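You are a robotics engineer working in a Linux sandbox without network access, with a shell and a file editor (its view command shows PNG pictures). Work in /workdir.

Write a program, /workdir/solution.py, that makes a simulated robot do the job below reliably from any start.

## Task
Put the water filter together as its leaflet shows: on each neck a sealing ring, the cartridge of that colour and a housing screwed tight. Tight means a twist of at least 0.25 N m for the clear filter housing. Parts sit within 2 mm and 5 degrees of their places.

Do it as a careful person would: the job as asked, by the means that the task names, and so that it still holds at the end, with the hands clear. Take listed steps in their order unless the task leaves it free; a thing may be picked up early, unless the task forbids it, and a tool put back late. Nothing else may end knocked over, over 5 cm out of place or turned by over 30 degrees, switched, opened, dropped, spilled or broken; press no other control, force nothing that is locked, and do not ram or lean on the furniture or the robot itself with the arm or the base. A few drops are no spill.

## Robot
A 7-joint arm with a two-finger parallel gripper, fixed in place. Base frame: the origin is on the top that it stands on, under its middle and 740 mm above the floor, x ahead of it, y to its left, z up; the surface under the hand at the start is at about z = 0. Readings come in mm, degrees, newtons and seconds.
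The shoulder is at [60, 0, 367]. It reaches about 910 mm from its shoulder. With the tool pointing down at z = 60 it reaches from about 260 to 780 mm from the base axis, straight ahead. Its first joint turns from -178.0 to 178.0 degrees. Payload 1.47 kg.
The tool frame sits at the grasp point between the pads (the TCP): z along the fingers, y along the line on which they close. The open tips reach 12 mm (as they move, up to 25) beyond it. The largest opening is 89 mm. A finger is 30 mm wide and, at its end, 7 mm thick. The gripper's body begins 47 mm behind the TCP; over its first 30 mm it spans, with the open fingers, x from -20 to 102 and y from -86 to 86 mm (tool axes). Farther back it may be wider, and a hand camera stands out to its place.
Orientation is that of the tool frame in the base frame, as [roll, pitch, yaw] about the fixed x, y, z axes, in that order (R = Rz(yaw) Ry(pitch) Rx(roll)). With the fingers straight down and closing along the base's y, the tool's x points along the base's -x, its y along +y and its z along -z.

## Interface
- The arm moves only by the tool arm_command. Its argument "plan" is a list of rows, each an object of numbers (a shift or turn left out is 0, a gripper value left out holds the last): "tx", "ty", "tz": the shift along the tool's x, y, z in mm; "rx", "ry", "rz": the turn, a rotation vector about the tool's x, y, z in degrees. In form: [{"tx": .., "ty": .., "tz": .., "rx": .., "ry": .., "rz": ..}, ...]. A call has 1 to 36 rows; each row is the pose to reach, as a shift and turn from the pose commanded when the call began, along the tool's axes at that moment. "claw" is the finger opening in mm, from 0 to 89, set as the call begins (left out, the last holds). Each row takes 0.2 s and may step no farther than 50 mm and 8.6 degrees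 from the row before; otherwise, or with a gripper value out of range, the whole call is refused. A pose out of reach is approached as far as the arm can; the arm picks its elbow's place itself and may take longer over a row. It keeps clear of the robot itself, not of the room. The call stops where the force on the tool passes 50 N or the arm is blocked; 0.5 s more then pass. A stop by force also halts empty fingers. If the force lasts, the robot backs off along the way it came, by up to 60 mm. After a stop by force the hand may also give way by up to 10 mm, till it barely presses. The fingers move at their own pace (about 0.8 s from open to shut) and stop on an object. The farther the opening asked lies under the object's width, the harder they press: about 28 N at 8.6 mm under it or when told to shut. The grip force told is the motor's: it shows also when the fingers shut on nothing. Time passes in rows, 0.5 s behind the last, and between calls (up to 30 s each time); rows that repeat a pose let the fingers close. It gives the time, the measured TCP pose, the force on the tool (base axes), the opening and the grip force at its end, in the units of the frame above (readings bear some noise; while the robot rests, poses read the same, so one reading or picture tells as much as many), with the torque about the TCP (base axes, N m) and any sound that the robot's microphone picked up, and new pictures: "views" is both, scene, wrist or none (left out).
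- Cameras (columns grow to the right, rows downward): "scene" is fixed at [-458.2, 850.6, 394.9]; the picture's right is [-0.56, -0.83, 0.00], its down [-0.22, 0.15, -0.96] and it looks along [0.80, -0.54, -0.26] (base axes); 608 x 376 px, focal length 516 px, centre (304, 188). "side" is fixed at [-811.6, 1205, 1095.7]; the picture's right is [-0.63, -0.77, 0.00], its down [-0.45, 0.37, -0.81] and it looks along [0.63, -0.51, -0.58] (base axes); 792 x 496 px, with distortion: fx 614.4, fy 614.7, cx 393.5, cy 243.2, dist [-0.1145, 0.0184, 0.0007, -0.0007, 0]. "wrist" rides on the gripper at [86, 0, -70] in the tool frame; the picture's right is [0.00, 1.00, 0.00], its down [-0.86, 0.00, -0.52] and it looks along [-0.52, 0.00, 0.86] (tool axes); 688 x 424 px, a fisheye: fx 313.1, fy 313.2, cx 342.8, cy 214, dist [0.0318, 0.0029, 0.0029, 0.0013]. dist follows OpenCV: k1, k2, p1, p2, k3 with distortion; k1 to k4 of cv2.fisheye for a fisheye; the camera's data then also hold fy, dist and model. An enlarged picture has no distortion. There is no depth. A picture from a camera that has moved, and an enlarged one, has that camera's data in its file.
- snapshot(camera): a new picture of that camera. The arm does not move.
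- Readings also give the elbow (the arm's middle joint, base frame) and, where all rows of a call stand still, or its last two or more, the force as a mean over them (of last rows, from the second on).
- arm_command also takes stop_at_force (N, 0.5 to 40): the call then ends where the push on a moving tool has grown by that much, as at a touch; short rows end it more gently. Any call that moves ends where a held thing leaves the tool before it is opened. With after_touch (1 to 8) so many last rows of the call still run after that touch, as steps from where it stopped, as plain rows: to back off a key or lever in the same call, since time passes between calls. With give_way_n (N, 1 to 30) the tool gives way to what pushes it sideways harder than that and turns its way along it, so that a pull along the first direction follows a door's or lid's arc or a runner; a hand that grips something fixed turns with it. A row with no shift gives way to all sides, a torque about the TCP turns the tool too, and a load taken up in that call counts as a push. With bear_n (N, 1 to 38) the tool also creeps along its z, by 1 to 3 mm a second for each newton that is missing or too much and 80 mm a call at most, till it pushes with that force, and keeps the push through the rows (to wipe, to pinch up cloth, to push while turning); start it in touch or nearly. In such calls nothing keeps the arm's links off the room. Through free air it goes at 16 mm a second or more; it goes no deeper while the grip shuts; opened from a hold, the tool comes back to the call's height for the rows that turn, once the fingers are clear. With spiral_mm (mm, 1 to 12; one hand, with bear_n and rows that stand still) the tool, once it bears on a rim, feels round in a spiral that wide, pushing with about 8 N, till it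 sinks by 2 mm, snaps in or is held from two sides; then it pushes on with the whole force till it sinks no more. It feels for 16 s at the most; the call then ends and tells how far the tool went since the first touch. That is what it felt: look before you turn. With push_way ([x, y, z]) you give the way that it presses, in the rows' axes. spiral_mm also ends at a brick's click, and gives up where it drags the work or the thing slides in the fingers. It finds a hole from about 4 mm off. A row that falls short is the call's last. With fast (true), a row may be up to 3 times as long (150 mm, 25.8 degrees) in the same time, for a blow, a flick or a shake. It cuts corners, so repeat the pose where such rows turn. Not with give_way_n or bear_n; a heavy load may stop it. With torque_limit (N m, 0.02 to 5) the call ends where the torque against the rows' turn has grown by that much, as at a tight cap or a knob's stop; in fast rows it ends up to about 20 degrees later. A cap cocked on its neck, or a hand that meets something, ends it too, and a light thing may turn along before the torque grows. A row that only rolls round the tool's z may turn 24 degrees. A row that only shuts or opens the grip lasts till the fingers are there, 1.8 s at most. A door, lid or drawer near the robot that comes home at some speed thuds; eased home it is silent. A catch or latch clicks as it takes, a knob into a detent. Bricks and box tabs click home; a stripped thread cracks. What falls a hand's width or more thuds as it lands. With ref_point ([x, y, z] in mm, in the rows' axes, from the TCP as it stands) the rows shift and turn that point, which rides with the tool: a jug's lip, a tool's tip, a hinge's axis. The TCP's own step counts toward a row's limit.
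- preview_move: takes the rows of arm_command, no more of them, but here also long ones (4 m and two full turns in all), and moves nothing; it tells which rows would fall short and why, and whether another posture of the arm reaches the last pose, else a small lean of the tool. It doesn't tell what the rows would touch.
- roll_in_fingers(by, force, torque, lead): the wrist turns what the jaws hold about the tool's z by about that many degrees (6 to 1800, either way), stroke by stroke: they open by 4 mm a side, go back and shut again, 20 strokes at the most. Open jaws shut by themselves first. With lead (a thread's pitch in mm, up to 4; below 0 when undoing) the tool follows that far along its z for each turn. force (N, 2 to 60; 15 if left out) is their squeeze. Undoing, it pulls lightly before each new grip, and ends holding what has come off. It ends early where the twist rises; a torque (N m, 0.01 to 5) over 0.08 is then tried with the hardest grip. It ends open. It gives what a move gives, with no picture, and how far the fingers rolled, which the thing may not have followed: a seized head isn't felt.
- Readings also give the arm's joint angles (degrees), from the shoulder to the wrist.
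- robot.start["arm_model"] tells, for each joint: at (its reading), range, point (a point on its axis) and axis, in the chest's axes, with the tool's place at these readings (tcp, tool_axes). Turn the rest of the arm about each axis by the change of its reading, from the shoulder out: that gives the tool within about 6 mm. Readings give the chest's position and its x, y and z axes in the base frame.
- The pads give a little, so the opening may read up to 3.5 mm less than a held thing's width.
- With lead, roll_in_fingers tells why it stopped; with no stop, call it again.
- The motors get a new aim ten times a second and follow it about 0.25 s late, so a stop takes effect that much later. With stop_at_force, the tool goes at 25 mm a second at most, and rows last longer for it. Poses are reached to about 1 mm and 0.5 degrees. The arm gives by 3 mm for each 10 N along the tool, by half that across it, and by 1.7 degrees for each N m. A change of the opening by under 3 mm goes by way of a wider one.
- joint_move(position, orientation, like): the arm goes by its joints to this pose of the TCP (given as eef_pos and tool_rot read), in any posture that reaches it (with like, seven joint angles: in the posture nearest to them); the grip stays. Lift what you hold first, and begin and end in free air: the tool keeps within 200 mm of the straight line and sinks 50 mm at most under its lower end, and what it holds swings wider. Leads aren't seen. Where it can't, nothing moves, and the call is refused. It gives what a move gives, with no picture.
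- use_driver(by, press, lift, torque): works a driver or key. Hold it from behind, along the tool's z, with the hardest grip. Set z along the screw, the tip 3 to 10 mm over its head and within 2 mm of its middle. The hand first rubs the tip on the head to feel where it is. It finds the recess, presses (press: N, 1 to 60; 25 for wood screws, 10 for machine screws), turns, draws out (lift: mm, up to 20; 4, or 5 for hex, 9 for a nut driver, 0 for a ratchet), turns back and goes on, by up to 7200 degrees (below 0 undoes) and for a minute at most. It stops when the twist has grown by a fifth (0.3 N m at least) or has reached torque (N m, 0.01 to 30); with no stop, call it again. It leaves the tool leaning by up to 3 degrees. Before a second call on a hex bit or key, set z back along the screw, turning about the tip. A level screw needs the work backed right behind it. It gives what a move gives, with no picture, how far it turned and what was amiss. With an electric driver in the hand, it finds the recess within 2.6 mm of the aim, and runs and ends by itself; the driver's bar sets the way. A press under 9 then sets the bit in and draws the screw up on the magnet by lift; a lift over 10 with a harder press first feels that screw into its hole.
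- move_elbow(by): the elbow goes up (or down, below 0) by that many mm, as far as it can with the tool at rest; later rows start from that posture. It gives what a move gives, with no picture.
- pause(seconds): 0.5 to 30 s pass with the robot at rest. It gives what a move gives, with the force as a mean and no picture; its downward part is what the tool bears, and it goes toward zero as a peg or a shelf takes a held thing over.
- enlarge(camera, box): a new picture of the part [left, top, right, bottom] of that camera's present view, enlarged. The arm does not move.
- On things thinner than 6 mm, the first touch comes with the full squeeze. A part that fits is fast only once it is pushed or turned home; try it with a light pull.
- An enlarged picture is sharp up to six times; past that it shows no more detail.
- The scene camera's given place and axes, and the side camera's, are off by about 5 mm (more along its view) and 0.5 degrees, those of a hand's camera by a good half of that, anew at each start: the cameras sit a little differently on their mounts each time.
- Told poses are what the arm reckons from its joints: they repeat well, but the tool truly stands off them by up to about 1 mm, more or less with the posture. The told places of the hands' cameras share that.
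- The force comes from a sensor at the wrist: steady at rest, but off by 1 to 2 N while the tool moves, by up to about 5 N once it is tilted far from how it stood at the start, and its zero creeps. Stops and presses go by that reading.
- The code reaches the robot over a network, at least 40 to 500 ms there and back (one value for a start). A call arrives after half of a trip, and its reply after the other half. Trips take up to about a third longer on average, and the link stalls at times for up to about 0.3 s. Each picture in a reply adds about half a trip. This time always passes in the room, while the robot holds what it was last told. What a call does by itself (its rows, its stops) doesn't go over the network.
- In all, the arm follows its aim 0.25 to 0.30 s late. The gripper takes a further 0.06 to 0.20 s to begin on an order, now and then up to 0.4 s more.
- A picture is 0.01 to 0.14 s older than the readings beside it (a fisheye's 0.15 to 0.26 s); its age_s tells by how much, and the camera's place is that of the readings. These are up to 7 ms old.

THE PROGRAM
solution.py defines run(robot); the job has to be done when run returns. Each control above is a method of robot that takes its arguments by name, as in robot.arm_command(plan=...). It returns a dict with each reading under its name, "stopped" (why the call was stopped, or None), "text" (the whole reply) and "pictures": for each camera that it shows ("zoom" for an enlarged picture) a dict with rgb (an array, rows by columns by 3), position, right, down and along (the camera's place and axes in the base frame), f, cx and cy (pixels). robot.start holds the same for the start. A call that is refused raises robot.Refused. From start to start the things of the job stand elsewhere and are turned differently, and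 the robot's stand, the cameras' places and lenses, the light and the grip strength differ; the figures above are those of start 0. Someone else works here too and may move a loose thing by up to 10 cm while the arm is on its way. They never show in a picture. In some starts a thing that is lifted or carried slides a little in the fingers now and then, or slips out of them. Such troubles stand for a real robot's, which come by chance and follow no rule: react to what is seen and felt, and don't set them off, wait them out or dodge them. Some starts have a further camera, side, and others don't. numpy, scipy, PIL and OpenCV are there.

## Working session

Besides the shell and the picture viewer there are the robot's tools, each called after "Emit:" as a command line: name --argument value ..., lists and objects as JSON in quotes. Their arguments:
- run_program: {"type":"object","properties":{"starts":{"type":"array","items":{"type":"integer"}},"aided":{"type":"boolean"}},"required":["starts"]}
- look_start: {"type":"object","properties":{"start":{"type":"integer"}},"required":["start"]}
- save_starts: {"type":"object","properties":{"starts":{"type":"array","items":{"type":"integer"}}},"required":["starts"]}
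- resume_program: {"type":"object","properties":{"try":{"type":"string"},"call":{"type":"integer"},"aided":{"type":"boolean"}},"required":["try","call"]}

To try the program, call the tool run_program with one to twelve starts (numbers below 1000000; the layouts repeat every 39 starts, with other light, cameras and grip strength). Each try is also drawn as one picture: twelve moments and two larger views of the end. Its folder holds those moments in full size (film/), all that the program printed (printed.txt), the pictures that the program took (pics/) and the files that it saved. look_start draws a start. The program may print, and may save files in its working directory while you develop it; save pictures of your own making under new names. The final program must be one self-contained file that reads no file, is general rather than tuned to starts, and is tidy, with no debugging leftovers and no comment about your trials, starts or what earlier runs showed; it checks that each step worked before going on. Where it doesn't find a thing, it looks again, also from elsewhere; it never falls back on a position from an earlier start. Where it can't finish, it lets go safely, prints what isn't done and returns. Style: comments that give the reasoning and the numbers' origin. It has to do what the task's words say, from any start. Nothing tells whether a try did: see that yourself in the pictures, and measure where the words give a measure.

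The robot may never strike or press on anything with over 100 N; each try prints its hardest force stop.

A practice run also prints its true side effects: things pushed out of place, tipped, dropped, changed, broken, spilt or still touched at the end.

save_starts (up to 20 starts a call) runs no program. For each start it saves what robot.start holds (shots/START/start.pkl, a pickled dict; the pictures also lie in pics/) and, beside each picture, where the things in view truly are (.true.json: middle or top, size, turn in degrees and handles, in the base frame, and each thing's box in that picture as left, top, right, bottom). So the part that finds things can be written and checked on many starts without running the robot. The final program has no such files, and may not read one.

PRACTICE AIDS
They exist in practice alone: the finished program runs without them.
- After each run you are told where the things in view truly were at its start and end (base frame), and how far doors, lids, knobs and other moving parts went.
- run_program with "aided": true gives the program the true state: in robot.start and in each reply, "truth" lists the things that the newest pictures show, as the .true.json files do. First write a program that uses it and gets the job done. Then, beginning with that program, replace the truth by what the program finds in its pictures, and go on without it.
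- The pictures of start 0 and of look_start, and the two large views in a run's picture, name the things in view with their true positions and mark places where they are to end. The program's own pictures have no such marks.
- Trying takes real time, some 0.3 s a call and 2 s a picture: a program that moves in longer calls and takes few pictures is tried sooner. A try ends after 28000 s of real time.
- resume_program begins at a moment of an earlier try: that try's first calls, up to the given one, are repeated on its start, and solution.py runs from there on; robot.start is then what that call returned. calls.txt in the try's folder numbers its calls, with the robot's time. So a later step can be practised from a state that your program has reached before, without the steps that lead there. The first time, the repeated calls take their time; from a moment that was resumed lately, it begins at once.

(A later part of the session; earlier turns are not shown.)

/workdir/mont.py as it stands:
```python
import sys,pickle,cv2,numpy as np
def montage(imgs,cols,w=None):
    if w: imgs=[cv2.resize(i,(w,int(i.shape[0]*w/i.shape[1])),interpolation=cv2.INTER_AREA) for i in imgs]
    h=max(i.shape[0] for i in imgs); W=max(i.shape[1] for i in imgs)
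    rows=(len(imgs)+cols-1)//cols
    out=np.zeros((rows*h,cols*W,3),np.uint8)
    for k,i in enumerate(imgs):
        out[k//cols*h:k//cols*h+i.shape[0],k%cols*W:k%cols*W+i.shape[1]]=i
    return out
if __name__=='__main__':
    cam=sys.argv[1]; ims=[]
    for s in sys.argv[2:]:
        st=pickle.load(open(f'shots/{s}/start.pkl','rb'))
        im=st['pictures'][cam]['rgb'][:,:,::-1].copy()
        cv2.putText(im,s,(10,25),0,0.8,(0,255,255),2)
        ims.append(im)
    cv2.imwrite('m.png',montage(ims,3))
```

```bash
cd /workdir && cat src/7_pilot.py && cat src/4_sight.py && cat dev_log.py x_off.py x_stop.py t_hang.py
```

```text
# ---------------------------------------------------------------- getting about

CAMERA = np.array([86.0, 0.0, -70.0])
# Things are looked at 22 degrees off the tool's z: near the picture's middle, above the fingers.
SIGHT = np.array([-np.sin(np.radians(22)), 0.0, np.cos(np.radians(22))])
# The TCP stays under this height, so that the wrist passes under the shelf.
CEILING = 400.0
# No loose part stands taller than a housing on the board.
OVER_PARTS = 115.0
# Where work is done, the joints keep within these ranges: well off their stops, and the upper arm not turned over.
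USUAL_LOW, USUAL_HIGH = np.array([-165, -80, -115, 20, -165, -80, -162]), np.array([165, 100, 115, 172, 165, 150, 162])
# The joints fly at a leverage of about 12; twice that is asked for on the way, and more where things are touched.
LEVERAGE_ON_WAY, LEVERAGE_AT_WORK = 22.0, 30.0
# Rows leave the posture to the arm; it may end this much more strained than the best one, which is 80 degrees of twist.
SLACK = 8.0
# joint_move's search may miss a clear way, and find it to a posture that is a degree or two off.
NUDGES = np.vstack([np.zeros(7), np.random.default_rng(0).uniform(-2, 2, (5, 7))])


def raised(pose, height):
    """The pose lifted to a height, and drawn inward if the arm (700 mm to the wrist) needs that."""
    if height <= pose.p[2]:
        return pose
    pose = pose.shifted(UP * (height - pose.p[2]))
    wrist = pose((0, 0, -WRIST)) - AXIS
    excess = np.hypot(*wrist[:2]) - np.sqrt(700.0 ** 2 - (wrist[2] - 367) ** 2)
    return pose.shifted(-heading(bearing(wrist)) * excess) if excess > 0 else pose


def cramped(pose):
    """A cost for places so near the robot that the arm has to fold up."""
    return 0.1 * max(0.0, 300 - flat_distance(pose((0, 0, -WRIST)), AXIS))


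def hops(corners, step):
    """Joints along straight lines through the corners, the first left out. In hops this short the arm keeps to those lines."""
    return [joints for a, b in zip(corners, corners[1:]) for joints in np.linspace(a, b, int(np.abs(b - a).max() // step) + 2)[1:]]


def detours(start, goal):
    """Ways of the joints round one corner, where the upper arm is about upright; the shortest first."""
    random = np.random.default_rng(0).uniform(size=(80, 7))
    low, high = np.minimum(start, goal) - (40, 0, 20, 0, 0, 0, 0), np.maximum(start, goal) + (40, 0, 20, 0, 0, 20, 0)
    low[[1, 3]], high[[1, 3]] = (-45, 115), (15, 160)
    corners = np.clip(low + (high - low) * random, USUAL_LOW, USUAL_HIGH)
    return sorted(([start, corner, goal] for corner in corners), key=lambda way: np.linalg.norm(np.diff(way, axis=0), axis=1).sum())


class Pilot(Arm):
    """The arm with its knowledge of the room: plans clear ways and takes pictures."""

    def __init__(self, robot):
        super().__init__(robot)
        self.room = Room()
        self.mount, self.gain = Pose(), np.ones(3)
        self.camera = Pose.read(robot.start).inverse() @ View(robot.start["pictures"]["wrist"]).told
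        self.lens = robot.start["pictures"]["wrist"]
        # Postures to which the arm could not be brought.
        self.refused = []

    def gap(self, pose):
        """The room for the hand and the part in it."""
        balls = hand_balls(self.opening)
        if self.held is not None:
            points = self.held.outline_points()
            balls = np.vstack([balls, np.c_[points, np.zeros(len(points))]])
        return self.room.clearance(placed(balls, pose))

    def link_gap(self, joints):
        return self.room.clearance(self.kinematics.link_balls(joints), stand=False)

    def can_pass(self, track):
        """Whether the arm may pass through these joints; it may always leave the place where it is."""
        leverage = min(LEVERAGE_ON_WAY, 0.8 * self.kinematics.leverage(self.joints))
        margin = min(5.0, self.link_gap(self.joints) - 5)
        return track is not None and all(self.kinematics.leverage(joints) > leverage and self.link_gap(joints) > margin for joints in track)

    def at_ease(self, track):
        return track is not None and all((USUAL_LOW < joints).all() and (joints < USUAL_HIGH).all()
                                         and self.kinematics.leverage(joints) > LEVERAGE_AT_WORK
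                                         and self.link_gap(joints) > 10 for joints in track)

    def can_work(self, joints, goal, work):
        """Whether the arm, with these joints at the goal, follows the path `work` at ease and can rise again."""
        track = self.kinematics.track
        return (self.at_ease([joints]) and self.at_ease(track(work, joints))
                and self.can_pass(track(straight(goal, raised(goal, min(goal.p[2] + 80, 260)), 20.0), joints)))

    def strain(self, joints):
        """A cost for postures that are twisted, folded up, weak, far from the present one, or lean toward the mast's side."""
        change, elbow = np.abs(joints - self.joints), self.kinematics.chain(joints)[0][3]
        return (0.1 * np.abs(joints[[1, 2, 4]]).sum() + 2 * max(0.0, joints[3] - 164) - min(45.0, self.kinematics.leverage(joints))
                + 0.03 * change.max() + 0.06 * change[4:6].sum() + (0.08 * max(0.0, elbow[1] - 40) if joints[1] < 0 else 0.0))

    def postures(self, goal, work):
        """The joints that suit the work at a goal, the best first."""
        usual = [joints for joints in self.kinematics.postures(goal) if (USUAL_LOW < joints).all() and (joints < USUAL_HIGH).all()]
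        return (joints for joints in sorted(usual, key=self.strain) if self.can_work(joints, goal, work))

    def crossings(self, goal, spacing):
        """Ever higher pairs of poses, over the hand and over the goal, with clear ways up and down."""
        # A part is carried low, so that it would not fall far; the empty hand passes over
        # everything, since things may have been moved.
        lowest = max(OVER_PARTS + 35 if self.held is None else 0.0, min(self.aim.p[2], goal.p[2]))
        ends = [(pose, min(6.0, self.gap(pose) - 2)) for pose in (self.aim, goal)]
        for height in np.arange(lowest, max(lowest, CEILING) + 1, spacing):
            if all(self.gap(pose) >= margin for end, margin in ends for pose in straight(end, raised(end, height), 15.0)):
                yield raised(self.aim, height), raised(goal, height)

    def try_rows(self, path, work=()):
        """Follows a path if the arm can pass along it and along `work` after it. Where the joints have far to go, rows are made shorter."""
        track = self.kinematics.track(path, self.joints)
        if track is None:
            return False
        changes = np.abs(np.diff(track, axis=0)).max(1)
        path = [pose for a, b, change in zip([self.aim] + path, path, changes) for pose in divide(a, b, change / 12)]
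        if not (self.can_pass(self.kinematics.track([*path, *work], self.joints)) and self.can_follow([*path, *work])):
            return False
        self.follow(path)
        return True

    def fly(self, goal, work, strain=np.inf):
        """Goes up, across and down to the goal, if the posture that this leads to suits the work there."""
        step = 45.0 if self.held is None else 25.0
        paths = (straight(self.aim, first, step) + sweep(first, last, step, bulge) + straight(last, goal, step)
                 for first, last in self.crossings(goal, 15.0) for bulge in (0.0, 150.0)
                 if all(self.gap(pose) > 12 for pose in [first] + sweep(first, last, 20.0, bulge)))
        for path in itertools.islice(paths, 4):
            track = self.kinematics.track(path, self.joints)
            if track is not None and self.strain(track[-1]) < strain and self.can_work(track[-1], goal, work) and self.try_rows(path, work):
                return True
        return False

    def rise(self, pose, joints, top):
        """The pose and the joints as far on the way from `pose` to `top` as the arm may pass."""
        for higher in straight(pose, top, 20.0):
            following = self.kinematics.track([higher], joints)
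            if not self.can_pass(following):
                break
            pose, joints = higher, following[-1]
        return pose, joints

    def clear_between(self, corners, gap):
        """Whether hand and links have room along straight lines of the joints, and the hand does not dip."""
        kinematics = self.kinematics
        first, last = (kinematics.chain(joints)[2] for joints in (corners[0], corners[-1]))
        gap, link_gap = min(gap, self.gap(first) - 2), min(5.0, self.link_gap(corners[0]) - 5)
        floor = min(first.p[2], last.p[2], OVER_PARTS + 60) - 25
        # A few widely spread samples first, to give up early.
        samples = hops(corners, 4.0)
        passing = ((joints, kinematics.chain(joints)[2]) for start in (4, 0, 2, 6, 1, 5, 3, 7) for joints in samples[start::8])
        return all(pose.p[2] > floor and self.gap(pose) > gap and self.link_gap(joints) > link_gap for joints, pose in passing)

    def joint_route(self, goal, posture, roundabout):
        """A clear way to a chosen posture at the goal: a pose to rise to, and joints to pass through from there; or None."""
        for tops in self.crossings(goal, 80.0 if roundabout else 40.0):
            (first, up), (last, down) = self.rise(self.aim, self.joints, tops[0]), self.rise(goal, posture, tops[1])
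            for corners in detours(up, down) if roundabout else [[up, down]]:
                stops = hops(corners, 45.0)
                if (all(np.abs(joints - other)[:6].max() > 15 for joints in stops for other in self.refused)
                        and (self.held is None or last.p[2] > goal.p[2] + 20) and self.clear_between(corners, 18.0)):
                    return first, stops
        return None

    def hop(self, joints):
        """Goes a short way to a posture by the joints or, failing that, by rows that take the hand the same way."""
        kinematics = self.kinematics
        for aim in joints + NUDGES:
            if self.clear_between([self.joints, aim], 8.0):
                with suppress(self.robot.Refused):
                    self.go_by_joints(kinematics.chain(aim)[2], aim)
                    return True
        poses = [self.aim] + [kinematics.chain(between)[2] for between in hops([self.joints, joints], 4.0)]
        path = [pose for a, b in zip(poses, poses[1:]) for pose in straight(a, b, 30.0)]
        return all(self.gap(pose) > 8 for pose in path) and self.try_rows(path)

    def fly_by_joints(self, goal, work, posture, roundabout):
        """Like `fly`, but across by the joints, so as to arrive in a chosen posture."""
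        route = self.joint_route(goal, posture, roundabout)
        if route is None or not self.try_rows(straight(self.aim, route[0], 25.0)):
            return False
        for joints in route[1]:
            if not self.hop(joints):
                self.refused.append(joints)
                return self.fly(goal, work)
        return self.try_rows(straight(self.aim, goal, 25.0), work)

    def travel(self, goals, work=lambda goal: [], choice=4):
        """Goes to one of the first few goals that have a clear way and from which the path `work(goal)` can be followed.

        Gives that goal, or None.
        """
        options = ((goal, list(itertools.islice(self.postures(goal, work(goal)), 3))) for goal in goals)
        options = (option for option in options if option[1])
        for _ in range(3):
            tried = []
            for goal, postures in itertools.islice(options, choice):
                if self.fly(goal, work(goal), self.strain(postures[0]) + SLACK):
                    return goal
                tried.append((goal, postures))
            ends = sorted(((goal, joints) for goal, postures in tried for joints in postures), key=lambda end: self.strain(end[1]))
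            # Postures of one kind tend to be blocked alike, so no more than two of a kind are tried.
            ends = [end for rank, end in enumerate(ends) if sum(np.abs(end[1] - other)[:6].max() < 25 for _, other in ends[:rank]) < 2]
            for (goal, joints), roundabout in itertools.product(ends[:6], (False, True)):
                if self.fly_by_joints(goal, work(goal), joints, roundabout):
                    return goal
            for goal, _ in tried:
                if self.fly(goal, work(goal)):
                    return goal
        return None

    def viewpoints(self, target, distance, side, leans):
        """Tool poses that show the target, those with the camera nearest to the bearing `side` first."""
        outward = bearing(target - AXIS)
        choices = []
        for twist, (rank, lean) in itertools.product(range(-150, 151, 15), enumerate(leans)):
            rot = tool_down(outward + twist, lean)
            pose = Pose(target - rot @ (CAMERA + SIGHT * distance), rot)
            choices.append((abs(wrap(outward + twist - side)) + 25 * rank + 8 * cramped(pose), pose))
        return (pose for _, pose in sorted(choices, key=lambda item: item[0]) if pose.p[2] < CEILING and self.gap(pose) > 15)

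    def face(self, target, distance, side, leans=(0, 15, -15, 30, -30, 45)):
        """Brings the camera to a distance from the target; False if it can't get there."""
        return self.travel(self.viewpoints(target, distance, side, leans)) is not None

    def wrist_view(self, picture):
        view = View(picture, self.pose, self.opening)
        view.correct(self.mount)
        view.gain = self.gain
        return view

    def snapshot(self):
        return self.wrist_view(self.robot.snapshot(camera="wrist")["pictures"]["wrist"])

    def close_up(self, points, margin=12.0):
        """An enlarged picture of the points with a margin in mm round them."""
        whole = View(self.lens)
        whole.pose = self.pose @ self.mount @ self.camera
        pixels = whole.pixels(points)
        spare = margin * whole.focal[0] / np.linalg.norm(points - whole.pose.p, axis=1).min()
        low = np.clip(pixels.min(0) - spare, 0, whole.size - 40)
        high = np.clip(pixels.max(0) + spare, low + 40, whole.size)
        box = [int(value) for value in np.r_[low, high]]
        return self.wrist_view(self.robot.enlarge(camera="wrist", box=box)["pictures"]["zoom"])


# ---------------------------------------------------------------- pictures

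class View:
    """One picture with its camera's model; `tool` is the hand's pose for wrist pictures."""

    def __init__(self, picture, tool=None, opening=None):
        self.rgb = picture["rgb"]
        u, _, v = np.linalg.svd(np.array([picture["right"], picture["down"], picture["along"]], float).T)
        self.told = self.pose = Pose(picture["position"], u @ v)
        self.focal = np.array([picture["f"], picture.get("fy", picture["f"])], float)
        self.centre = np.array([picture["cx"], picture["cy"]], float)
        self.model, self.lens = picture.get("model"), picture.get("dist")
        self.tool, self.opening = tool, opening
        self.size = np.array(self.rgb.shape[1::-1])
        self.gain = np.ones(3)

    def correct(self, mount):
        """Applies the error of the camera's mount, a small pose in the tool frame."""
        self.pose = self.tool @ mount @ self.tool.inverse() @ self.told

    def bend(self, square):
        k = self.lens
        if self.model == "fisheye":
            return 1 + square * (k[0] + square * (k[1] + square * (k[2] + square * k[3])))
        return 1 + square * (k[0] + square * k[1]) if self.model else 1.0

    def pixels(self, points):
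        """Where points show; those behind the camera or past the lens's range land far outside."""
        q = self.pose.local(points)
        across = np.hypot(q[..., :1], q[..., 1:2]) + 1e-9
        angle = np.minimum(np.arctan2(across, q[..., 2:]), 1.5)
        radius = angle if self.model == "fisheye" else np.tan(angle)
        return q[..., :2] / across * radius * self.bend(np.minimum(radius, 1.3) ** 2) * self.focal + self.centre

    def rays(self, pixels):
        q = (np.asarray(pixels, float) - self.centre) / self.focal
        bent = np.linalg.norm(q, axis=-1, keepdims=True) + 1e-9
        radius = bent
        for _ in range(6):
            radius = bent / self.bend(radius ** 2)
        angle = radius if self.model == "fisheye" else np.arctan(radius)
        return np.concatenate([q / bent * np.sin(angle), np.cos(angle)], -1) @ self.pose.rot.T

    def on_level(self, pixels, z):
        rays = self.rays(pixels)
        return self.pose.p + rays * (z - self.pose.p[2]) / np.minimum(rays[..., 2:], -0.05)

    def shows(self, pixels, border=0):
        return ((pixels >= border) & (pixels <= self.size - 1 - border)).all(-1)

    def sample(self, image, pixels):
        """The image's values at the pixels, and 0 outside it."""
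        flat = np.asarray(pixels, np.float32).reshape(-1, 2)
        padded = np.zeros((-(-len(flat) // 1024) * 1024, 2), np.float32)
        padded[:len(flat)] = np.clip(flat, -9, 9999)
        values = cv2.remap(image, padded.reshape(-1, 1024, 2), None, cv2.INTER_LINEAR)
        return values.reshape((-1,) + image.shape[2:])[:len(flat)].reshape(pixels.shape[:-1] + image.shape[2:])

    def scale(self, points):
        """Pixels for each mm at the points."""
        return self.focal[0] / np.linalg.norm(points - self.pose.p, axis=-1)

    def paint(self, mask, points):
        """Clears the mask over a convex body, given by points all along its edges."""
        hull = cv2.convexHull(np.clip(self.pixels(points), -3000, 3000).astype(np.int32))
        cv2.fillConvexPoly(mask, hull, 0.0)

    @cached_property
    def free(self):
        """1 where the picture shows the room, 0 on the fingers and outside the fisheye's circle."""
        mask = np.ones(self.rgb.shape[:2], np.float32)
        if self.model == "fisheye":
            mask *= cv2.circle(np.zeros_like(mask), tuple(self.centre.astype(int)), int(self.focal[0] * 1.08), 1.0, -1)
        if self.tool is not None:
            balls = finger_balls(self.opening)
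            for side, radius in itertools.product((-1, 1), set(balls[:, 3])):
                picked = balls[(balls[:, 1] * side > 0) & (balls[:, 3] == radius), :3]
                corners = picked[:, None] + (radius + 0.5) * grid(*[(-1, 1)] * 3)
                self.paint(mask, self.tool(corners.reshape(-1, 3)))
        return mask

    @cached_property
    def tones(self):
        """Redness, blueness and brightness as logarithms; grey things have neither of the first two."""
        blurred = cv2.GaussianBlur(self.rgb.astype(np.float32), (0, 0), 0.7 if self.model else 1.3)
        r, g, b = np.log(np.moveaxis(blurred * self.gain.astype(np.float32), -1, 0) + 4)
        return np.dstack([r - g, b - g, g])

    @cached_property
    def likeness(self):
        """For each kind of thing, how much each pixel has its colour, from 0 to 1.

        The limits lie between the redness and blueness measured on the things: ring 0.7 and
        -0.15, orange 0.5 and -0.9, wood 0.25 and -0.45, board -0.26 and -0.17, deck -0.13
        and 0.07, the housing's blue -0.45 and 0.4.
        """
        red, blue, light = np.moveaxis(self.tones, -1, 0)
        light = np.exp(light)
        # Grey things take on some of the board's green and the table's brown; dark ones are grainy.
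        green, brown, grain = -0.84 * red - 0.54 * blue, 0.54 * red - 0.84 * blue, 2 / light
        grey = ramp(np.abs(green - 0.02) - grain, 0.18, 0.11) * ramp(np.abs(brown - 0.05) - grain, 0.15, 0.1)
        return {"ring": ramp(red, 0.33, 0.48) * ramp(blue, -0.45, -0.3),
                "housing": np.maximum(ramp(blue - red, 0.33, 0.52), 0.35 * ramp(blue, -0.1, -0.02) * ramp(light, 50, 70)),
                "orange": ramp(red, 0.3, 0.4) * ramp(blue, -0.55, -0.68),
                "white": grey * ramp(light, 65, 115),
                "black": grey * ramp(light, 120, 80),
                "deck": ramp(np.hypot(red + 0.13, blue - 0.07), 0.1, 0.06) * ramp(light, 70, 110)}


def ramp(value, zero, one):
    return np.clip((value - zero) / (one - zero), 0, 1)


# ---- development tracing (not part of the final program)
import time as _time, pickle as _pickle, traceback as _tb
np.set_printoptions(suppress=True, precision=1, linewidth=200)
_J = []; _V = [0]; _T0 = _time.time(); _DEPTH = [0]; _N = [0]
def _fmt(o):
    if isinstance(o, Part): return '%s@%s/%s' % (o.kind, o.pose.p, np.round(o.pose.z * 57.3, 0))
    if isinstance(o, Pose): return 'P%s/y%.1f/l%.0f' % (o.p, o.yaw, min(angle_between(o.z, -UP), angle_between(o.z, UP)))
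    if isinstance(o, (float, np.floating)): return '%.2f' % o
    if isinstance(o, (tuple, list)): return '(' + ', '.join(map(_fmt, o[:6])) + ')'
    if isinstance(o, View): return 'V'
    if isinstance(o, (int, str, bool, type(None), np.ndarray, np.bool_)): return str(o)
    return '.'
def _log(*a):
    t = _J[0].reply['time'] if _J else 0
    with open('log.txt', 'a') as f: f.write('%4d %5.0f %4.0f ' % (_N[0], t, _time.time() - _T0) + ' ' * _DEPTH[0] + ' '.join(x if isinstance(x, str) else _fmt(x) for x in a) + '\n')
def _wrap(owner, name, args=0, enter=False, state=False):
    fn = globals()[name] if owner is None else getattr(owner, name)
    def w(*a, **k):
        shown = _fmt(list(a[1:1 + args])) if args else ''
        if enter: _log('>' + name, shown); _DEPTH[0] += 1
        try: r = fn(*a, **k)
        except Exception as e:
            if enter: _DEPTH[0] -= 1
            _log('!' + name, repr(e)[:200]); raise
        if enter: _DEPTH[0] -= 1
        if not enter or r is not None or state:
            j = _J[0] if _J else None
            _log(name, '' if enter else shown, '->', r, *(('|', j.pose, 'w%.1f' % j.opening, 'F', np.array(j.reply['force']), 'J', j.joints.round(), j.reply.get('stopped')) if state else ()))
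        return r
    if owner is None: globals()[name] = w
    else: setattr(owner, name, w)
for _n in ('find_base', 'find_leaflet', 'find_napkin', 'find_parts', 'fit_base', 'fit_mount', 'fit_part', 'bore_shade', 'read_labels'): _wrap(None, _n)
_mp = measure_part
def measure_part(*a):
    g = globals(); keep = g['fit_part']; g['fit_part'] = _FP
    try: r = _mp(*a)
    finally: g['fit_part'] = keep
    _log('measure_part', r); return r
_FP = fit_part.__closure__[[c.cell_contents.__class__.__name__ for c in fit_part.__closure__].index('function')].cell_contents
for _n in ('feel', 'push_down', 'claw'): _wrap(Arm, _n, 1, state=True)
_wrap(Pilot, 'travel', state=True); pass
for _n in ('examine', 'take', 'set_down', 'let_go', 'release'): _wrap(Hand, _n, 1, True)
for _n in ('survey', 'fit', 'place', 'align', 'screw_tight', 'press_home', 'sits_home'): _wrap(Job, _n, 2, True)
_mh = Hand.measure_held
def _measure_held(self, view):
    before = self.held; _mh(self, view); _log('held', before, '=>', self.held)
Hand.measure_held = _measure_held
def _plain(o):
    if isinstance(o, Pose): return ('P', o.p, o.rot)
    if isinstance(o, Part): return ('T', o.kind, _plain(o.pose))
    if isinstance(o, list): return [_plain(x) for x in o]
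    return o
def _object(o):
    if isinstance(o, tuple) and isinstance(o[0], str) and o[0] in 'PT': return Pose(o[1], o[2]) if o[0] == 'P' else Part(o[1], _object(o[2]))
    if isinstance(o, list): return [_object(x) for x in o]
    return o
_ns = Job.next_step
def _next_step(self):
    state = {k: _plain(getattr(self, k)) for k in ('mount', 'gain', 'labels', 'aim', 'camera')}
    state['lens'] = dict(self.lens, rgb=self.lens['rgb'].shape)
    _pickle.dump((state, {k: _plain(v) for k, v in vars(self.room).items()}), open('state_%03d.pkl' % _N[0], 'wb'))
    return _ns(self)
Job.next_step = _next_step
_STATE = None; _LIMIT = 6000
def _make(robot):
    if _STATE is None: job = Job(_Robot(robot))
    else:
        import base64
        _N[0] = _STATE[0]; state, room = _pickle.loads(base64.b64decode(_STATE[1]))
        state['lens']['rgb'] = np.zeros(state['lens']['rgb'], np.uint8)
        proxy = _Robot(robot); proxy.start = dict(robot.start, pictures={'wrist': state['lens']})
        job = Job(proxy); job.surveyed = True
        K = job.kinematics; print('model at', K.at, 'now', job.joints); K.tool = Pose(); K.tool = K.chain(job.joints)[2].inverse() @ job.pose; K.stretched = K.chain(np.zeros(7))
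        for k, v in state.items(): setattr(job, k, _object(v))
        for k, v in room.items(): setattr(job.room, k, _object(v))
    job.rejoin(); _J.append(job); return job
class _Robot:
    def __init__(self, r): self._r = r; self.start = r.start; self.Refused = r.Refused
    def __getattr__(self, n):
        fn = getattr(self._r, n)
        def w(**k):
            if _time.time() - _T0 > _LIMIT: raise KeyError('time is up')
            try: r = fn(**k)
            except self.Refused as e:
                _log('REFUSED', n, str(e)[:80], np.array(k.get('like', [])).round(), np.array(k.get('position', [])).round()); raise
            _N[0] += 1
            if n in ('roll_in_fingers', 'move_elbow', 'joint_move'): _log(n, np.array(r['eef_pos']), np.array(r['joint angles']).round(), np.array(r['torque']) * 100, r.get('fingers rolled'), r.get('strokes'), r.get('stopped'))
            elif n == 'arm_command' and r.get('stopped') and 'stop_at_force' not in k: _log('STOP', r['stopped'])
            elif n in ('enlarge', 'snapshot'): _log('pic', n)
            if 'sound' in r: _log('SOUND', str(r['sound']))
            return r
        return w
def run(robot):
    job = _make(robot)
    try:
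        job.assemble(); job.finish()
    except Exception:
        _log(_tb.format_exc()); print(_tb.format_exc()[-600:])
    _log('end', job.room.stacks)
_lower0 = Job.lower; _DONE = set()
def _lower(self, index, deepest, force):
    _lower0(self, index, deepest, force)
    if self.held.kind == 'ring' and index not in _DONE:
        _DONE.add(index); rot = self.aim.rot
        shift = heading(self.aim.yaw + (0, 130, 250)[index]) * (2.6, 2.6, 1.2 if flat_distance(self.room.neck(index), AXIS) < 170 else 2.6)[index]
        self.go(self.over_neck(index, RIM + 8, rot).shifted(shift)); self.feel(self.over_neck(index, deepest, rot).shifted(shift), force)
Job.lower = _lower
_fit0 = Job.fit
def _fit(self, kind, index):
    if kind != 'ring': raise KeyError('enough')
    return _fit0(self, kind, index)
Job.fit = _fit
ATTEMPTS = 4
from core import *
import json,pickle
from PIL import Image
np.set_printoptions(suppress=True,precision=1,linewidth=200)
st=pickle.load(open('shots/18/start.pkl','rb')); cam=Pose.read(st).inverse()@View(st['pictures']['wrist']).told
def view(run,n,w=88.8):
    j=json.load(open(f'runs/{run}/pics/{n:03d}_zoom.png'.replace('.png','.json'))); j['rgb']=np.array(Image.open(f'runs/{run}/pics/{n:03d}_zoom.png').convert('RGB'))
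    v=View(j); return View(j,v.told@cam.inverse(),w)
run='043_start174'
m,base,q=fit_mount([view(run,n) for n in (46,50,54)],Pose.flat(130,-219,180)); print(base.p,base.yaw,q)
room=Room(); room.board=Pose.flat(115,-279,180); room.base=base
for idx,ns in ((2,(344,347)),(2,(462,465)),(1,(546,549)),(1,(625,628)),(1,(662,665)),(1,(761,764)),(1,(798,801)),(1,(985,988))):
    vs=[view(run,n) for n in ns]
    for v in vs: v.correct(m)
    p,q=max((measure_part(vs,Part('ring',Pose.along(room.neck(idx,53),turn(heading(a)*15)@UP)),[],room) for a in (0,120,240)),key=lambda f:f[1])
    if p.tilt>90: p.pose=Pose.along(p.pose.p,-p.pose.z)
    u=unit(p.pose.z*(1,1,0)); t=np.radians(p.tilt)
    print(ns,'q%.2f'%q,'z%.1f tilt %.0f low side at %.0f off %.1f'%(p.pose.p[2],p.tilt,bearing(u),(p.pose.p-room.neck(idx))@u),'high underside %.1f'%(p.end(-1)[2]+21.5*np.sin(t)))
```

```bash
cd /workdir && cat runs/045_start159/log.txt | cut -c1-190 | grep -v "pic \|travel" | sed -n 1,140p
```

```text
   0     0    0 >survey ()
  10    13   16  joint_move [ 562.3 -422.   321.3] [-21.  34. -28.  77.  20.  65.  -0.] [-1. -6.  0.] None None None
  11    14   17  joint_move [ 488.2 -404.9  353.9] [-42.  18.  -1.  90.   0.  66.  -0.] [ 4. -1.  0.] None None None
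  29    31   44  joint_move [ -61.6 -307.6  332.8] [-96. -33. -16. 146.  -5.  61.  11.] [6. 3. 0.] None None None
  30    32   46  joint_move [ -68.9 -205.2  314.9] [-119.  -53.   -2.  161.   -3.   68.   15.] [ 3. -3.  0.] None None None
  33    35   51  find_leaflet  -> P[ 319.8 -466.4    0. ]/y-176.6/l0
  33    35   51  find_napkin  -> ([ 817.  -239.1    0. ], 128.01)
  33    35   52  find_base  -> P[ 330.8 -220.     0. ]/y-179.7/l0
  42    51   78  fit_mount  -> (P[-0.1 -0.4  0.3]/y-0.0/l0, P[ 329.6 -220.1    0. ]/y179.8/l0, 0.99)
  42    51   78  read_labels  -> (white, black, orange)
  42    51   79  find_parts  -> ((ring@[ 530.8 -185.2   20.1]/[-1. -2. 57.], 0.82), (ring@[ 530.3 -280.5   20.3]/[-0. -0. 57.], 0.78), (ring@[ 529.9 -375.8   20.6]/[-1.  3. 57.], 0.74))
  42    51   81  find_parts  -> ((housing@[ 434.7 -349.3   60.6]/[ 0. -1. 57.], 0.77), (housing@[ 620.1 -102.1   50.5]/[-1. -2. 57.], 0.72), (housing@[ 603.4 -457.4   51.7]/[ 0.  0. 57.], 0.
  42    51   82  find_parts  -> ((white@[ 143.  -382.8   57.9]/[-1.  1. 57.], 0.69))
  42    51   83  find_parts  -> ((black@[ 211.7 -412.8   54.9]/[-4. -2. 57.], 0.72))
  42    51   84  find_parts  -> ((orange@[  57.9 -341.2   47.9]/[-1. -1. 57.], 0.81))
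  42    51   84 >fit (ring, 0)
  42    51   84  >examine (ring@[ 530.8 -185.2   20.1]/[-1. -2. 57.])
  48    66  104   measure_part (ring@[ 529.6 -185.2   22. ]/[ 0.  0. 57.], 1.00)
  48    66  104  >take (ring@[ 529.6 -185.2   22. ]/[ 0.  0. 57.])
  49    68  106   claw (24.00) -> None | P[ 527.4 -178.6  145.1]/y-66.3/l0 w23.6 F [ 0.  -0.1 -0.1] J [-29.  22.   8. 122.  -5.  37.  48.] None
  52    71  111   fit_part  -> (ring@[ 529.6 -185.2   22.1]/[ 0. -0. 57.], 1.00)
  54    77  118   feel (P[ 508.3 -185.2   44.2]/y-90.0/l0) -> False | P[ 508.  -185.5   45.2]/y-89.9/l0 w23.6 F [-0.1 -0.4  2.3] J [-26.  34.   3. 124.  -5.  23.  71.] None
  55    78  123   claw (0.00) -> None | P[ 508.5 -185.1   45. ]/y-89.9/l0 w11.2 F [1.6 0.5 2.3] J [-26.  34.   3. 124.  -5.  22.  71.] None
  55    78  123  take  -> True
  55    78  123  >place (0)
  57    85  143   >align (0, 76.00)
  58    85  146    fit_part  -> (ring@[ 414.1 -220.5   78.2]/[ 1.  2. 57.], 1.00)
  58    85  146    held ring@[  0.  -21.3  23. ]/[  0.   0. -57.] => ring@[ -0.7 -21.4  22.7]/[  2.   0. -57.]
  58    85  147    fit_base  -> (P[ 329.5 -219.9    0. ]/y179.8/l0, 0.98)
  61    90  155   feel (P[ 435.  -225.9   76.8]/y74.8/l2) -> True | P[ 434.4 -225.6   81.4]/y74.7/l2 w11.2 F [ 0.2 -0.1  0.1] J [-68.  28.  33. 134. -31.  26. -84.] stopped in row 10: the fo
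  63    93  162   feel (P[ 435.  -225.9   76.8]/y74.8/l2) -> True | P[ 435.4 -226.2   81.6]/y74.7/l2 w11.2 F [ 0.1 -0.2  0.3] J [-68.  28.  33. 133. -30.  27. -85.] stopped in row 7: the for
  65    96  168   feel (P[ 435.7 -223.4   76.8]/y74.7/l2) -> True | P[ 435.2 -223.4   81.6]/y74.7/l2 w11.2 F [ 0.  -0.2  0.4] J [-68.  28.  33. 134. -31.  26. -84.] stopped in row 7: the for
  65    96  168   >release ()
  66    97  171    claw (24.00) -> None | P[ 435.3 -223.3   81.5]/y74.7/l2 w24.0 F [ 0.   0.  -0.3] J [-68.  28.  33. 134. -31.  26. -84.] None
  68   100  173   release  -> ring@[ 414.8 -217.7   58.7]/[-0.  0. 57.]
  68   100  173  place  -> ring@[ 414.8 -217.7   58.7]/[-0.  0. 57.]
  68   100  173  >sits_home (ring@[ 414.8 -217.7   58.7]/[-0.  0. 57.], 0)
  69   100  175   fit_part  -> (ring@[ 414.3 -220.2   43.2]/[-1.  0. 57.], 0.78)
  69   100  175  sits_home  -> True
  69   100  175 >fit (ring, 1)
  69   100  175  >examine (ring@[ 530.3 -280.5   20.3]/[-0. -0. 57.])
  75   108  188   measure_part (ring@[ 529.5 -280.2   21.8]/[ 0.  0. 57.], 1.00)
  75   108  188  >take (ring@[ 529.5 -280.2   21.8]/[ 0.  0. 57.])
  78   110  192   fit_part  -> (ring@[ 529.7 -280.3   21.8]/[ 0. -0. 57.], 1.00)
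  80   116  199   feel (P[ 508.4 -280.3   43.9]/y-90.0/l0) -> True | P[ 508.5 -279.7   45. ]/y-90.3/l0 w24.0 F [-0.1 -0.1  0.5] J [-36.  39.   4. 113.  -5.  28.  62.] stopped in row 19: the 
  82   119  207   claw (0.00) -> None | P[ 508.5 -279.7   44.9]/y-90.3/l0 w10.8 F [0.3 0.2 0. ] J [-36.  39.   4. 113.  -5.  28.  62.] None
  82   119  207  take  -> True
  82   119  207  >place (1)
  84   126  223   >align (1, 76.00)
  85   126  225    fit_part  -> (ring@[ 329.6 -220.5   77.9]/[ 0.  2. 57.], 1.00)
  85   126  225    held ring@[  0.  -21.3  23. ]/[  0.   0. -57.] => ring@[ -0.7 -21.4  22.9]/[  2.   0. -57.]
  85   126  225    fit_base  -> (P[ 329.7 -220.     0. ]/y179.8/l0, 0.92)
  88   130  234   feel (P[ 351.  -220.3   77.1]/y89.7/l2) -> True | P[ 351.7 -220.6   81.6]/y89.6/l2 w10.8 F [ 0.  -0.2  0.1] J [ -81.   20.   38.  148.  -30.   20. -106.] stopped in row 10:
  90   134  241   feel (P[ 351.  -220.3   77.1]/y89.7/l2) -> True | P[ 350.8 -219.7   81.5]/y89.6/l2 w10.8 F [ 0.  -0.2  0.3] J [ -81.   19.   37.  148.  -31.   20. -106.] stopped in row 8: 
  92   137  249   feel (P[ 351.  -220.3   77.1]/y89.7/l2) -> True | P[ 351.2 -220.7   81.8]/y89.7/l2 w10.8 F [0.  0.1 0.3] J [ -81.   20.   37.  148.  -30.   20. -106.] stopped in row 8: the
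  94   140  257   feel (P[ 349.  -222.    77.1]/y89.7/l2) -> True | P[ 349.5 -222.    81.7]/y89.6/l2 w10.8 F [-0.2 -0.3  0.6] J [ -81.   19.   37.  148.  -30.   20. -106.] stopped in row 8: 
  94   140  257   >release ()
  95   142  259    claw (24.00) -> None | P[ 349.5 -221.9   81.6]/y89.7/l2 w24.0 F [-0.1  0.1 -0.2] J [ -81.   19.   37.  148.  -30.   20. -106.] None
  97   144  262   release  -> ring@[ 328.1 -221.8   58.8]/[ 0.  0. 57.]
  97   144  262  place  -> ring@[ 328.1 -221.8   58.8]/[ 0.  0. 57.]
  97   144  262  >sits_home (ring@[ 328.1 -221.8   58.8]/[ 0.  0. 57.], 1)
  98   144  264   fit_part  -> (ring@[ 329.7 -220.1   42.9]/[-1. -1. 57.], 0.24)
 101   146  268   joint_move [ 332.9 -229.4  159.7] [ -67.   -2.   28.  150.   -1.   33. -131.] [0. 3. 0.] None None None
 102   148  270   joint_move [ 329.9 -224.9  179.3] [ -38.   -7.   -2.  152.    0.   35. -136.] [ 0. -1.  1.] None None None
 111   160  288   fit_base  -> (P[ 329.6 -219.8    0. ]/y179.9/l0, 0.94)
 111   160  288   fit_part  -> (ring@[ 329.9 -219.7   40.7]/[ 4.  2. 57.], 0.44)
 111   160  288  sits_home  -> False
 111   160  288  >examine (ring@[ 328.1 -221.8   58.8]/[ 0.  0. 57.])
 117   169  301   measure_part (ring@[ 328.7 -220.8   51.3]/[-15. -15.  53.], 0.90)
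 117   169  301  >take (ring@[ 328.7 -220.8   51.3]/[-15. -15.  53.])
 120   173  307   fit_part  -> (ring@[ 328.7 -220.7   51.4]/[-14. -15.  53.], 0.93)
 122   178  314   feel (P[ 337.2 -212.3   79.6]/y-45.0/l21) -> True | P[ 336.8 -213.1   81.7]/y-44.9/l21 w24.0 F [-0.2 -0.5  0. ] J [-45.  14.   2. 149.  53.  26. -48.] stopped in row 18: th
 124   181  320   claw (0.00) -> None | P[ 336.6 -212.7   82.4]/y-44.9/l21 w10.8 F [-1.3  1.3  2.9] J [-44.  14.   1. 149.  53.  26. -48.] None
 125   183  324   !feel Trouble('the ring slipped out of the fingers')
 125   183  324  !take Trouble('the ring slipped out of the fingers')
 125   183  324 !fit Trouble('the ring slipped out of the fingers')
 125   183  324 >let_go ()
 127   185  326 >survey ()
 130   190  333  claw (89.00) -> None | P[-115.8 -283.9  294.3]/y-121.6/l10 w88.8 F [-0.1 -0.4 -0.1] J [-88. -19. -31. 137. -10.  70.   9.] None
 152   211  371  find_leaflet  -> P[ 318.2 -465.9    0. ]/y-176.4/l0
 152   211  372  find_napkin  -> ([ 821.1 -239.9    0. ], 126.43)
 152   211  373  find_base  -> P[ 330.9 -219.7    0. ]/y-179.0/l0
 161   226  393  fit_base  -> (P[ 329.8 -219.9    0. ]/y179.9/l0, 0.95)
 161   226  395  find_parts  -> ((ring@[ 529.7 -376.3   20.5]/[ 0.  2. 57.], 0.73), (ring@[ 330.  -220.9   49.7]/[-17. -12.  53.], 0.71), (ring@[ 415.3 -218.9   50. ]/[ -3. -21. -53.], 0.66)
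 161   226  396  find_parts  -> ((housing@[ 433.9 -349.4   60.3]/[-2. -0. 57.], 0.77), (housing@[ 620.2 -102.6   51. ]/[-0. -0. 57.], 0.70), (housing@[ 603.5 -457.8   51.5]/[ 0. -0. 57.], 0.
 161   226  400  find_parts  -> ((white@[ 144.8 -382.8   55.2]/[ 2.  1. 57.], 0.59))
 161   226  400  find_parts  -> ((black@[ 210.6 -411.7   55.3]/[-4. -2. 57.], 0.66))
 161   226  401  find_parts  -> ((orange@[  58.8 -340.9   49. ]/[-1. -1. 57.], 0.83))
 161   226  401 >fit (ring, 1)
 161   226  401  >examine (ring@[ 330.  -220.9   49.7]/[-17. -12.  53.])
 167   242  419   measure_part (ring@[ 328.7 -220.9   51.3]/[-15. -14.  53.], 0.89)
 167   242  420  >take (ring@[ 328.7 -220.9   51.3]/[-15. -14.  53.])
 168   244  423   claw (24.00) -> None | P[ 322.7 -221.7  173.8]/y5.6/l0 w23.6 F [-0.3  0.  -0.1] J [-50.  -7.  11. 154.   3.  34. -48.] None
 171   248  428   fit_part  -> (ring@[ 328.8 -220.6   51.3]/[-15. -14.  53.], 0.91)
 173   253  432   feel (P[ 337.2 -212.1   79.5]/y-45.1/l21) -> True | P[ 336.5 -212.6   81.8]/y-45.2/l21 w23.6 F [-0.3 -0.4 -0.1] J [-56.  14.  12. 150.  52.  23. -48.] stopped in row 18: th
 175   256  439   claw (0.00) -> None | P[ 336.7 -212.2   82.5]/y-45.3/l21 w10.8 F [-0.1  0.4  2.5] J [-56.  14.  12. 150.  51.  23. -47.] None
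 176   258  444   !feel Trouble('the ring slipped out of the fingers')
 176   258  444  !take Trouble('the ring slipped out of the fingers')
 176   258  444 !fit Trouble('the ring slipped out of the fingers')
 176   258  444 >let_go ()
 178   260  446 >survey ()
 181   264  450  claw (89.00) -> None | P[ 361.4 -311.   314.8]/y-45.7/l5 w88.8 F [-0.1 -0.2 -0.2] J [-58. -10.  12. 131.   2.  54.  -2.] None
 227   323  548  find_leaflet  -> P[ 317.5 -466.6    0. ]/y-176.3/l0
 227   323  548  find_napkin  -> ([ 821.  -244.6    0. ], 129.19)
 227   323  550  find_base  -> P[ 331. -219.    0.]/y-178.3/l0
 236   343  576  fit_base  -> (P[ 329.6 -219.9    0. ]/y179.8/l0, 0.95)
 236   343  579  find_parts  -> ((ring@[ 329.5 -221.    50.3]/[-15. -17.  53.], 0.73), (ring@[ 529.9 -376.1   21.5]/[ 2. -1. 57.], 0.73), (ring@[ 415.6 -219.3   50.6]/[ -2. -22. -53.], 0.70)
 236   343  582  find_parts  -> ((housing@[ 434.3 -349.2   61. ]/[ 1.  1. 57.], 0.77), (housing@[ 620.6 -102.5   50.9]/[ 0. -1. 57.], 0.72), (housing@[ 602.9 -456.7   52.5]/[-1.  1. 57.], 0.
 236   343  584  find_parts  -> ((white@[ 142.5 -384.    53. ]/[-2. -2. 57.], 0.70))
 236   343  585  find_parts  -> ((black@[ 210.4 -413.2   58. ]/[-5. -1. 57.], 0.69))
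 236   343  586  find_parts  -> ((orange@[  58.  -341.5   51.8]/[-3. -1. 57.], 0.74))
 236   343  586 >fit (ring, 2)
 236   343  586  >examine (ring@[ 529.9 -376.1   21.5]/[ 2. -1. 57.])
 242   360  606   measure_part (ring@[ 529.2 -375.1   21.9]/[ 0. -0. 57.], 1.00)
 242   360  606  >take (ring@[ 529.2 -375.1   21.9]/[ 0. -0. 57.])
 243   363  609   claw (24.00) -> None | P[ 528.7 -368.7  147. ]/y-83.8/l0 w23.6 F [-0.1 -0.1  0. ] J [-20.  39. -22.  96.  19.  48.  34.] None
 246   365  613   fit_part  -> (ring@[ 529.6 -374.8   21.9]/[ 0. -0. 57.], 1.00)
 248   370  620   feel (P[ 550.9 -374.8   43.8]/y-90.0/l0) -> False | P[ 551.2 -375.2   45. ]/y-90.1/l0 w24.0 F [-1.1 -0.7  1.6] J [-22.  54. -19.  88.  23.  42.  39.] None
 249   372  623   claw (0.00) -> None | P[ 551.2 -375.3   44.9]/y-90.1/l0 w11.2 F [-1.5 -0.6  2.6] J [-22.  54. -19.  88.  23.  42.  39.] None
 249   372  623  take  -> True
 249   372  623  >place (2)
 252   378  648   joint_move [ 424.  -336.1  162. ] [ 10.  39. -55. 112.  26.  57.  69.] [ 4. -5.  2.] None None None
 253   380  652   joint_move [ 312.9 -302.3  194.3] [ 39.  41. -87. 135.  37.  56.  95.] [4. 0. 1.] None None None
 254   381  655   joint_move [ 233.6 -238.   203.4] [  66.   45. -117.  158.   48.   58.  120.] [ 1. -3.  2.] None None None
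 256   385  659   >align (2, 76.00)
 257   385  661    fit_part  -> (ring@[ 245.2 -220.6   79.4]/[-4.  2. 57.], 1.00)
 257   385  661    held ring@[ 0.  21.3 23. ]/[  0.   0. -57.] => ring@[-0.  21.1 22. ]/[  5.  -1. -57.]
 257   385  661    fit_base  -> (P[ 329.4 -219.9    0. ]/y179.8/l0, 0.96)
 260   389  668   feel (P[ 235.6 -238.6   76.1]/y149.9/l5) -> True | P[ 235.6 -238.7   82.5]/y150.1/l5 w11.2 F [-0.2  0.   0.5] J [ 31.  32. -70. 155.  61.  34. 115.] stopped in row 9: the f
 262   392  674   feel (P[ 237.7 -236.9   76.1]/y150.1/l5) -> True | P[ 237.4 -236.7   82.4]/y150.2/l5 w11.2 F [-0.1  0.2  0.1] J [ 31.  32. -70. 155.  61.  34. 116.] stopped in row 6: the f
 262   392  674   >release ()
 263   393  676    claw (24.00) -> None | P[ 237.4 -236.7   82.3]/y150.2/l5 w24.0 F [-0.3  0.1  0. ] J [ 31.  32. -70. 155.  61.  34. 116.] None
 265   395  678   release  -> ring@[ 246.1 -217.6   60.3]/[-0. -0. 57.]
 265   395  678  place  -> ring@[ 246.1 -217.6   60.3]/[-0. -0. 57.]
 265   395  678  >sits_home (ring@[ 246.1 -217.6   60.3]/[-0. -0. 57.], 2)
 266   395  680   fit_part  -> (ring@[ 244.3 -219.9   43.4]/[-1. -1. 57.], 0.42)
 269   399  686   joint_move [ 199.  -200.6  171.5] [ 32.  27. -86. 143.  23.  73. 128.] [  2. -13.  -3.] None None None
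 270   401  688   joint_move [ 269.7 -172.5  177.9] [ -7.   2. -40. 142.  11.  66. 132.] [  2. -11.  -3.] None None None
 271   402  690   joint_move [ 335.2 -219.6  310.2] [-38. -22.  -0. 141.   0.  60. 136.] [ 2. -5.  2.] None None None
 280   416  710   fit_base  -> (P[ 329.7 -219.9    0. ]/y179.8/l0, 0.94)
```

```bash
cd /workdir && cat mz.py; ls runs | tail -30; ls runs/045_start159 | head -20; ls runs/045_start159/pics | grep png | head -40; cat runs/045_start159/printed.txt
```

```text
import sys
from mont import *
ims=[]; run=sys.argv[1]; cols=int(sys.argv[2]); size=1280//cols
import os
for n in map(int,sys.argv[3:]):
    f=[f for f in (f'runs/{run}/pics/{n:03d}_zoom.png',f'runs/{run}/pics/{n:03d}_wrist.png') if os.path.exists(f)][0]
    im=cv2.imread(f); s=size/max(im.shape[:2]); im=cv2.resize(im,None,fx=s,fy=s,interpolation=cv2.INTER_AREA); cv2.putText(im,str(n),(5,20),0,.7,(0,255,255),2); ims.append(im)
cv2.imwrite('m.png',montage(ims,cols))
038_start123
038_start124
038_start128
038_start131
038_start134
038_start140
038_start142
038_start143
038_start146
038_start149
039_start142
040_start142
041_start142
042_start142
043_start156
043_start159
043_start164
043_start166
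043_start171
043_start174
043_start175
043_start178
043_start186
043_start190
043_start191
043_start192
044_start171
045_start159
045_start174
045_start192
calls.txt
film
film.png
log.txt
pics
printed.txt
solution.py
state_042.pkl
state_069.pkl
state_161.pkl
state_236.pkl
state_324.pkl
state_385.pkl
state_460.pkl
state_563.pkl
state_587.pkl
000_scene.png
000_side.png
000_wrist.png
005_wrist.png
008_wrist.png
016_wrist.png
020_wrist.png
023_wrist.png
027_wrist.png
030_wrist.png
038_wrist.png
042_zoom.png
046_zoom.png
049_zoom.png
053_zoom.png
057_zoom.png
061_zoom.png
070_zoom.png
083_zoom.png
087_zoom.png
090_zoom.png
094_zoom.png
103_zoom.png
118_zoom.png
126_zoom.png
129_zoom.png
133_zoom.png
136_zoom.png
139_zoom.png
143_zoom.png
156_wrist.png
159_wrist.png
162_wrist.png
165_wrist.png
169_wrist.png
172_wrist.png
175_wrist.png
178_wrist.png
182_zoom.png
185_zoom.png
Looking again, because the ring slipped out of the fingers
Looking again, because the ring slipped out of the fingers
Looking again, because the fingers missed the ring
Looking again, because the fingers missed the ring
Looking again, because the ring does not go onto its neck
Traceback (most recent call last):
  File "solution.py", line 2263, in run
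    job.assemble(); job.finish()
    ~~~~~~~~~~~~^^
  File "solution.py", line 2143, in assemble
    self.fit(*self.next_step())
    ~~~~~~~~^^^^^^^^^^^^^^^^^^^
  File "solution.py", line 2269, in _fit
    if kind != 'ring': raise KeyError('enough')
                       ^^^^^^^^^^^^^^^^^^^^^^^^
KeyError: 'enough'
```

```bash
cd /workdir && ls runs/045_start159/pics | grep png | sed -n 17,24p; python3 mz.py 045_start159 3 70 83 118 126 129 133
```

```text
061_zoom.png
070_zoom.png
083_zoom.png
087_zoom.png
090_zoom.png
094_zoom.png
103_zoom.png
118_zoom.png
```

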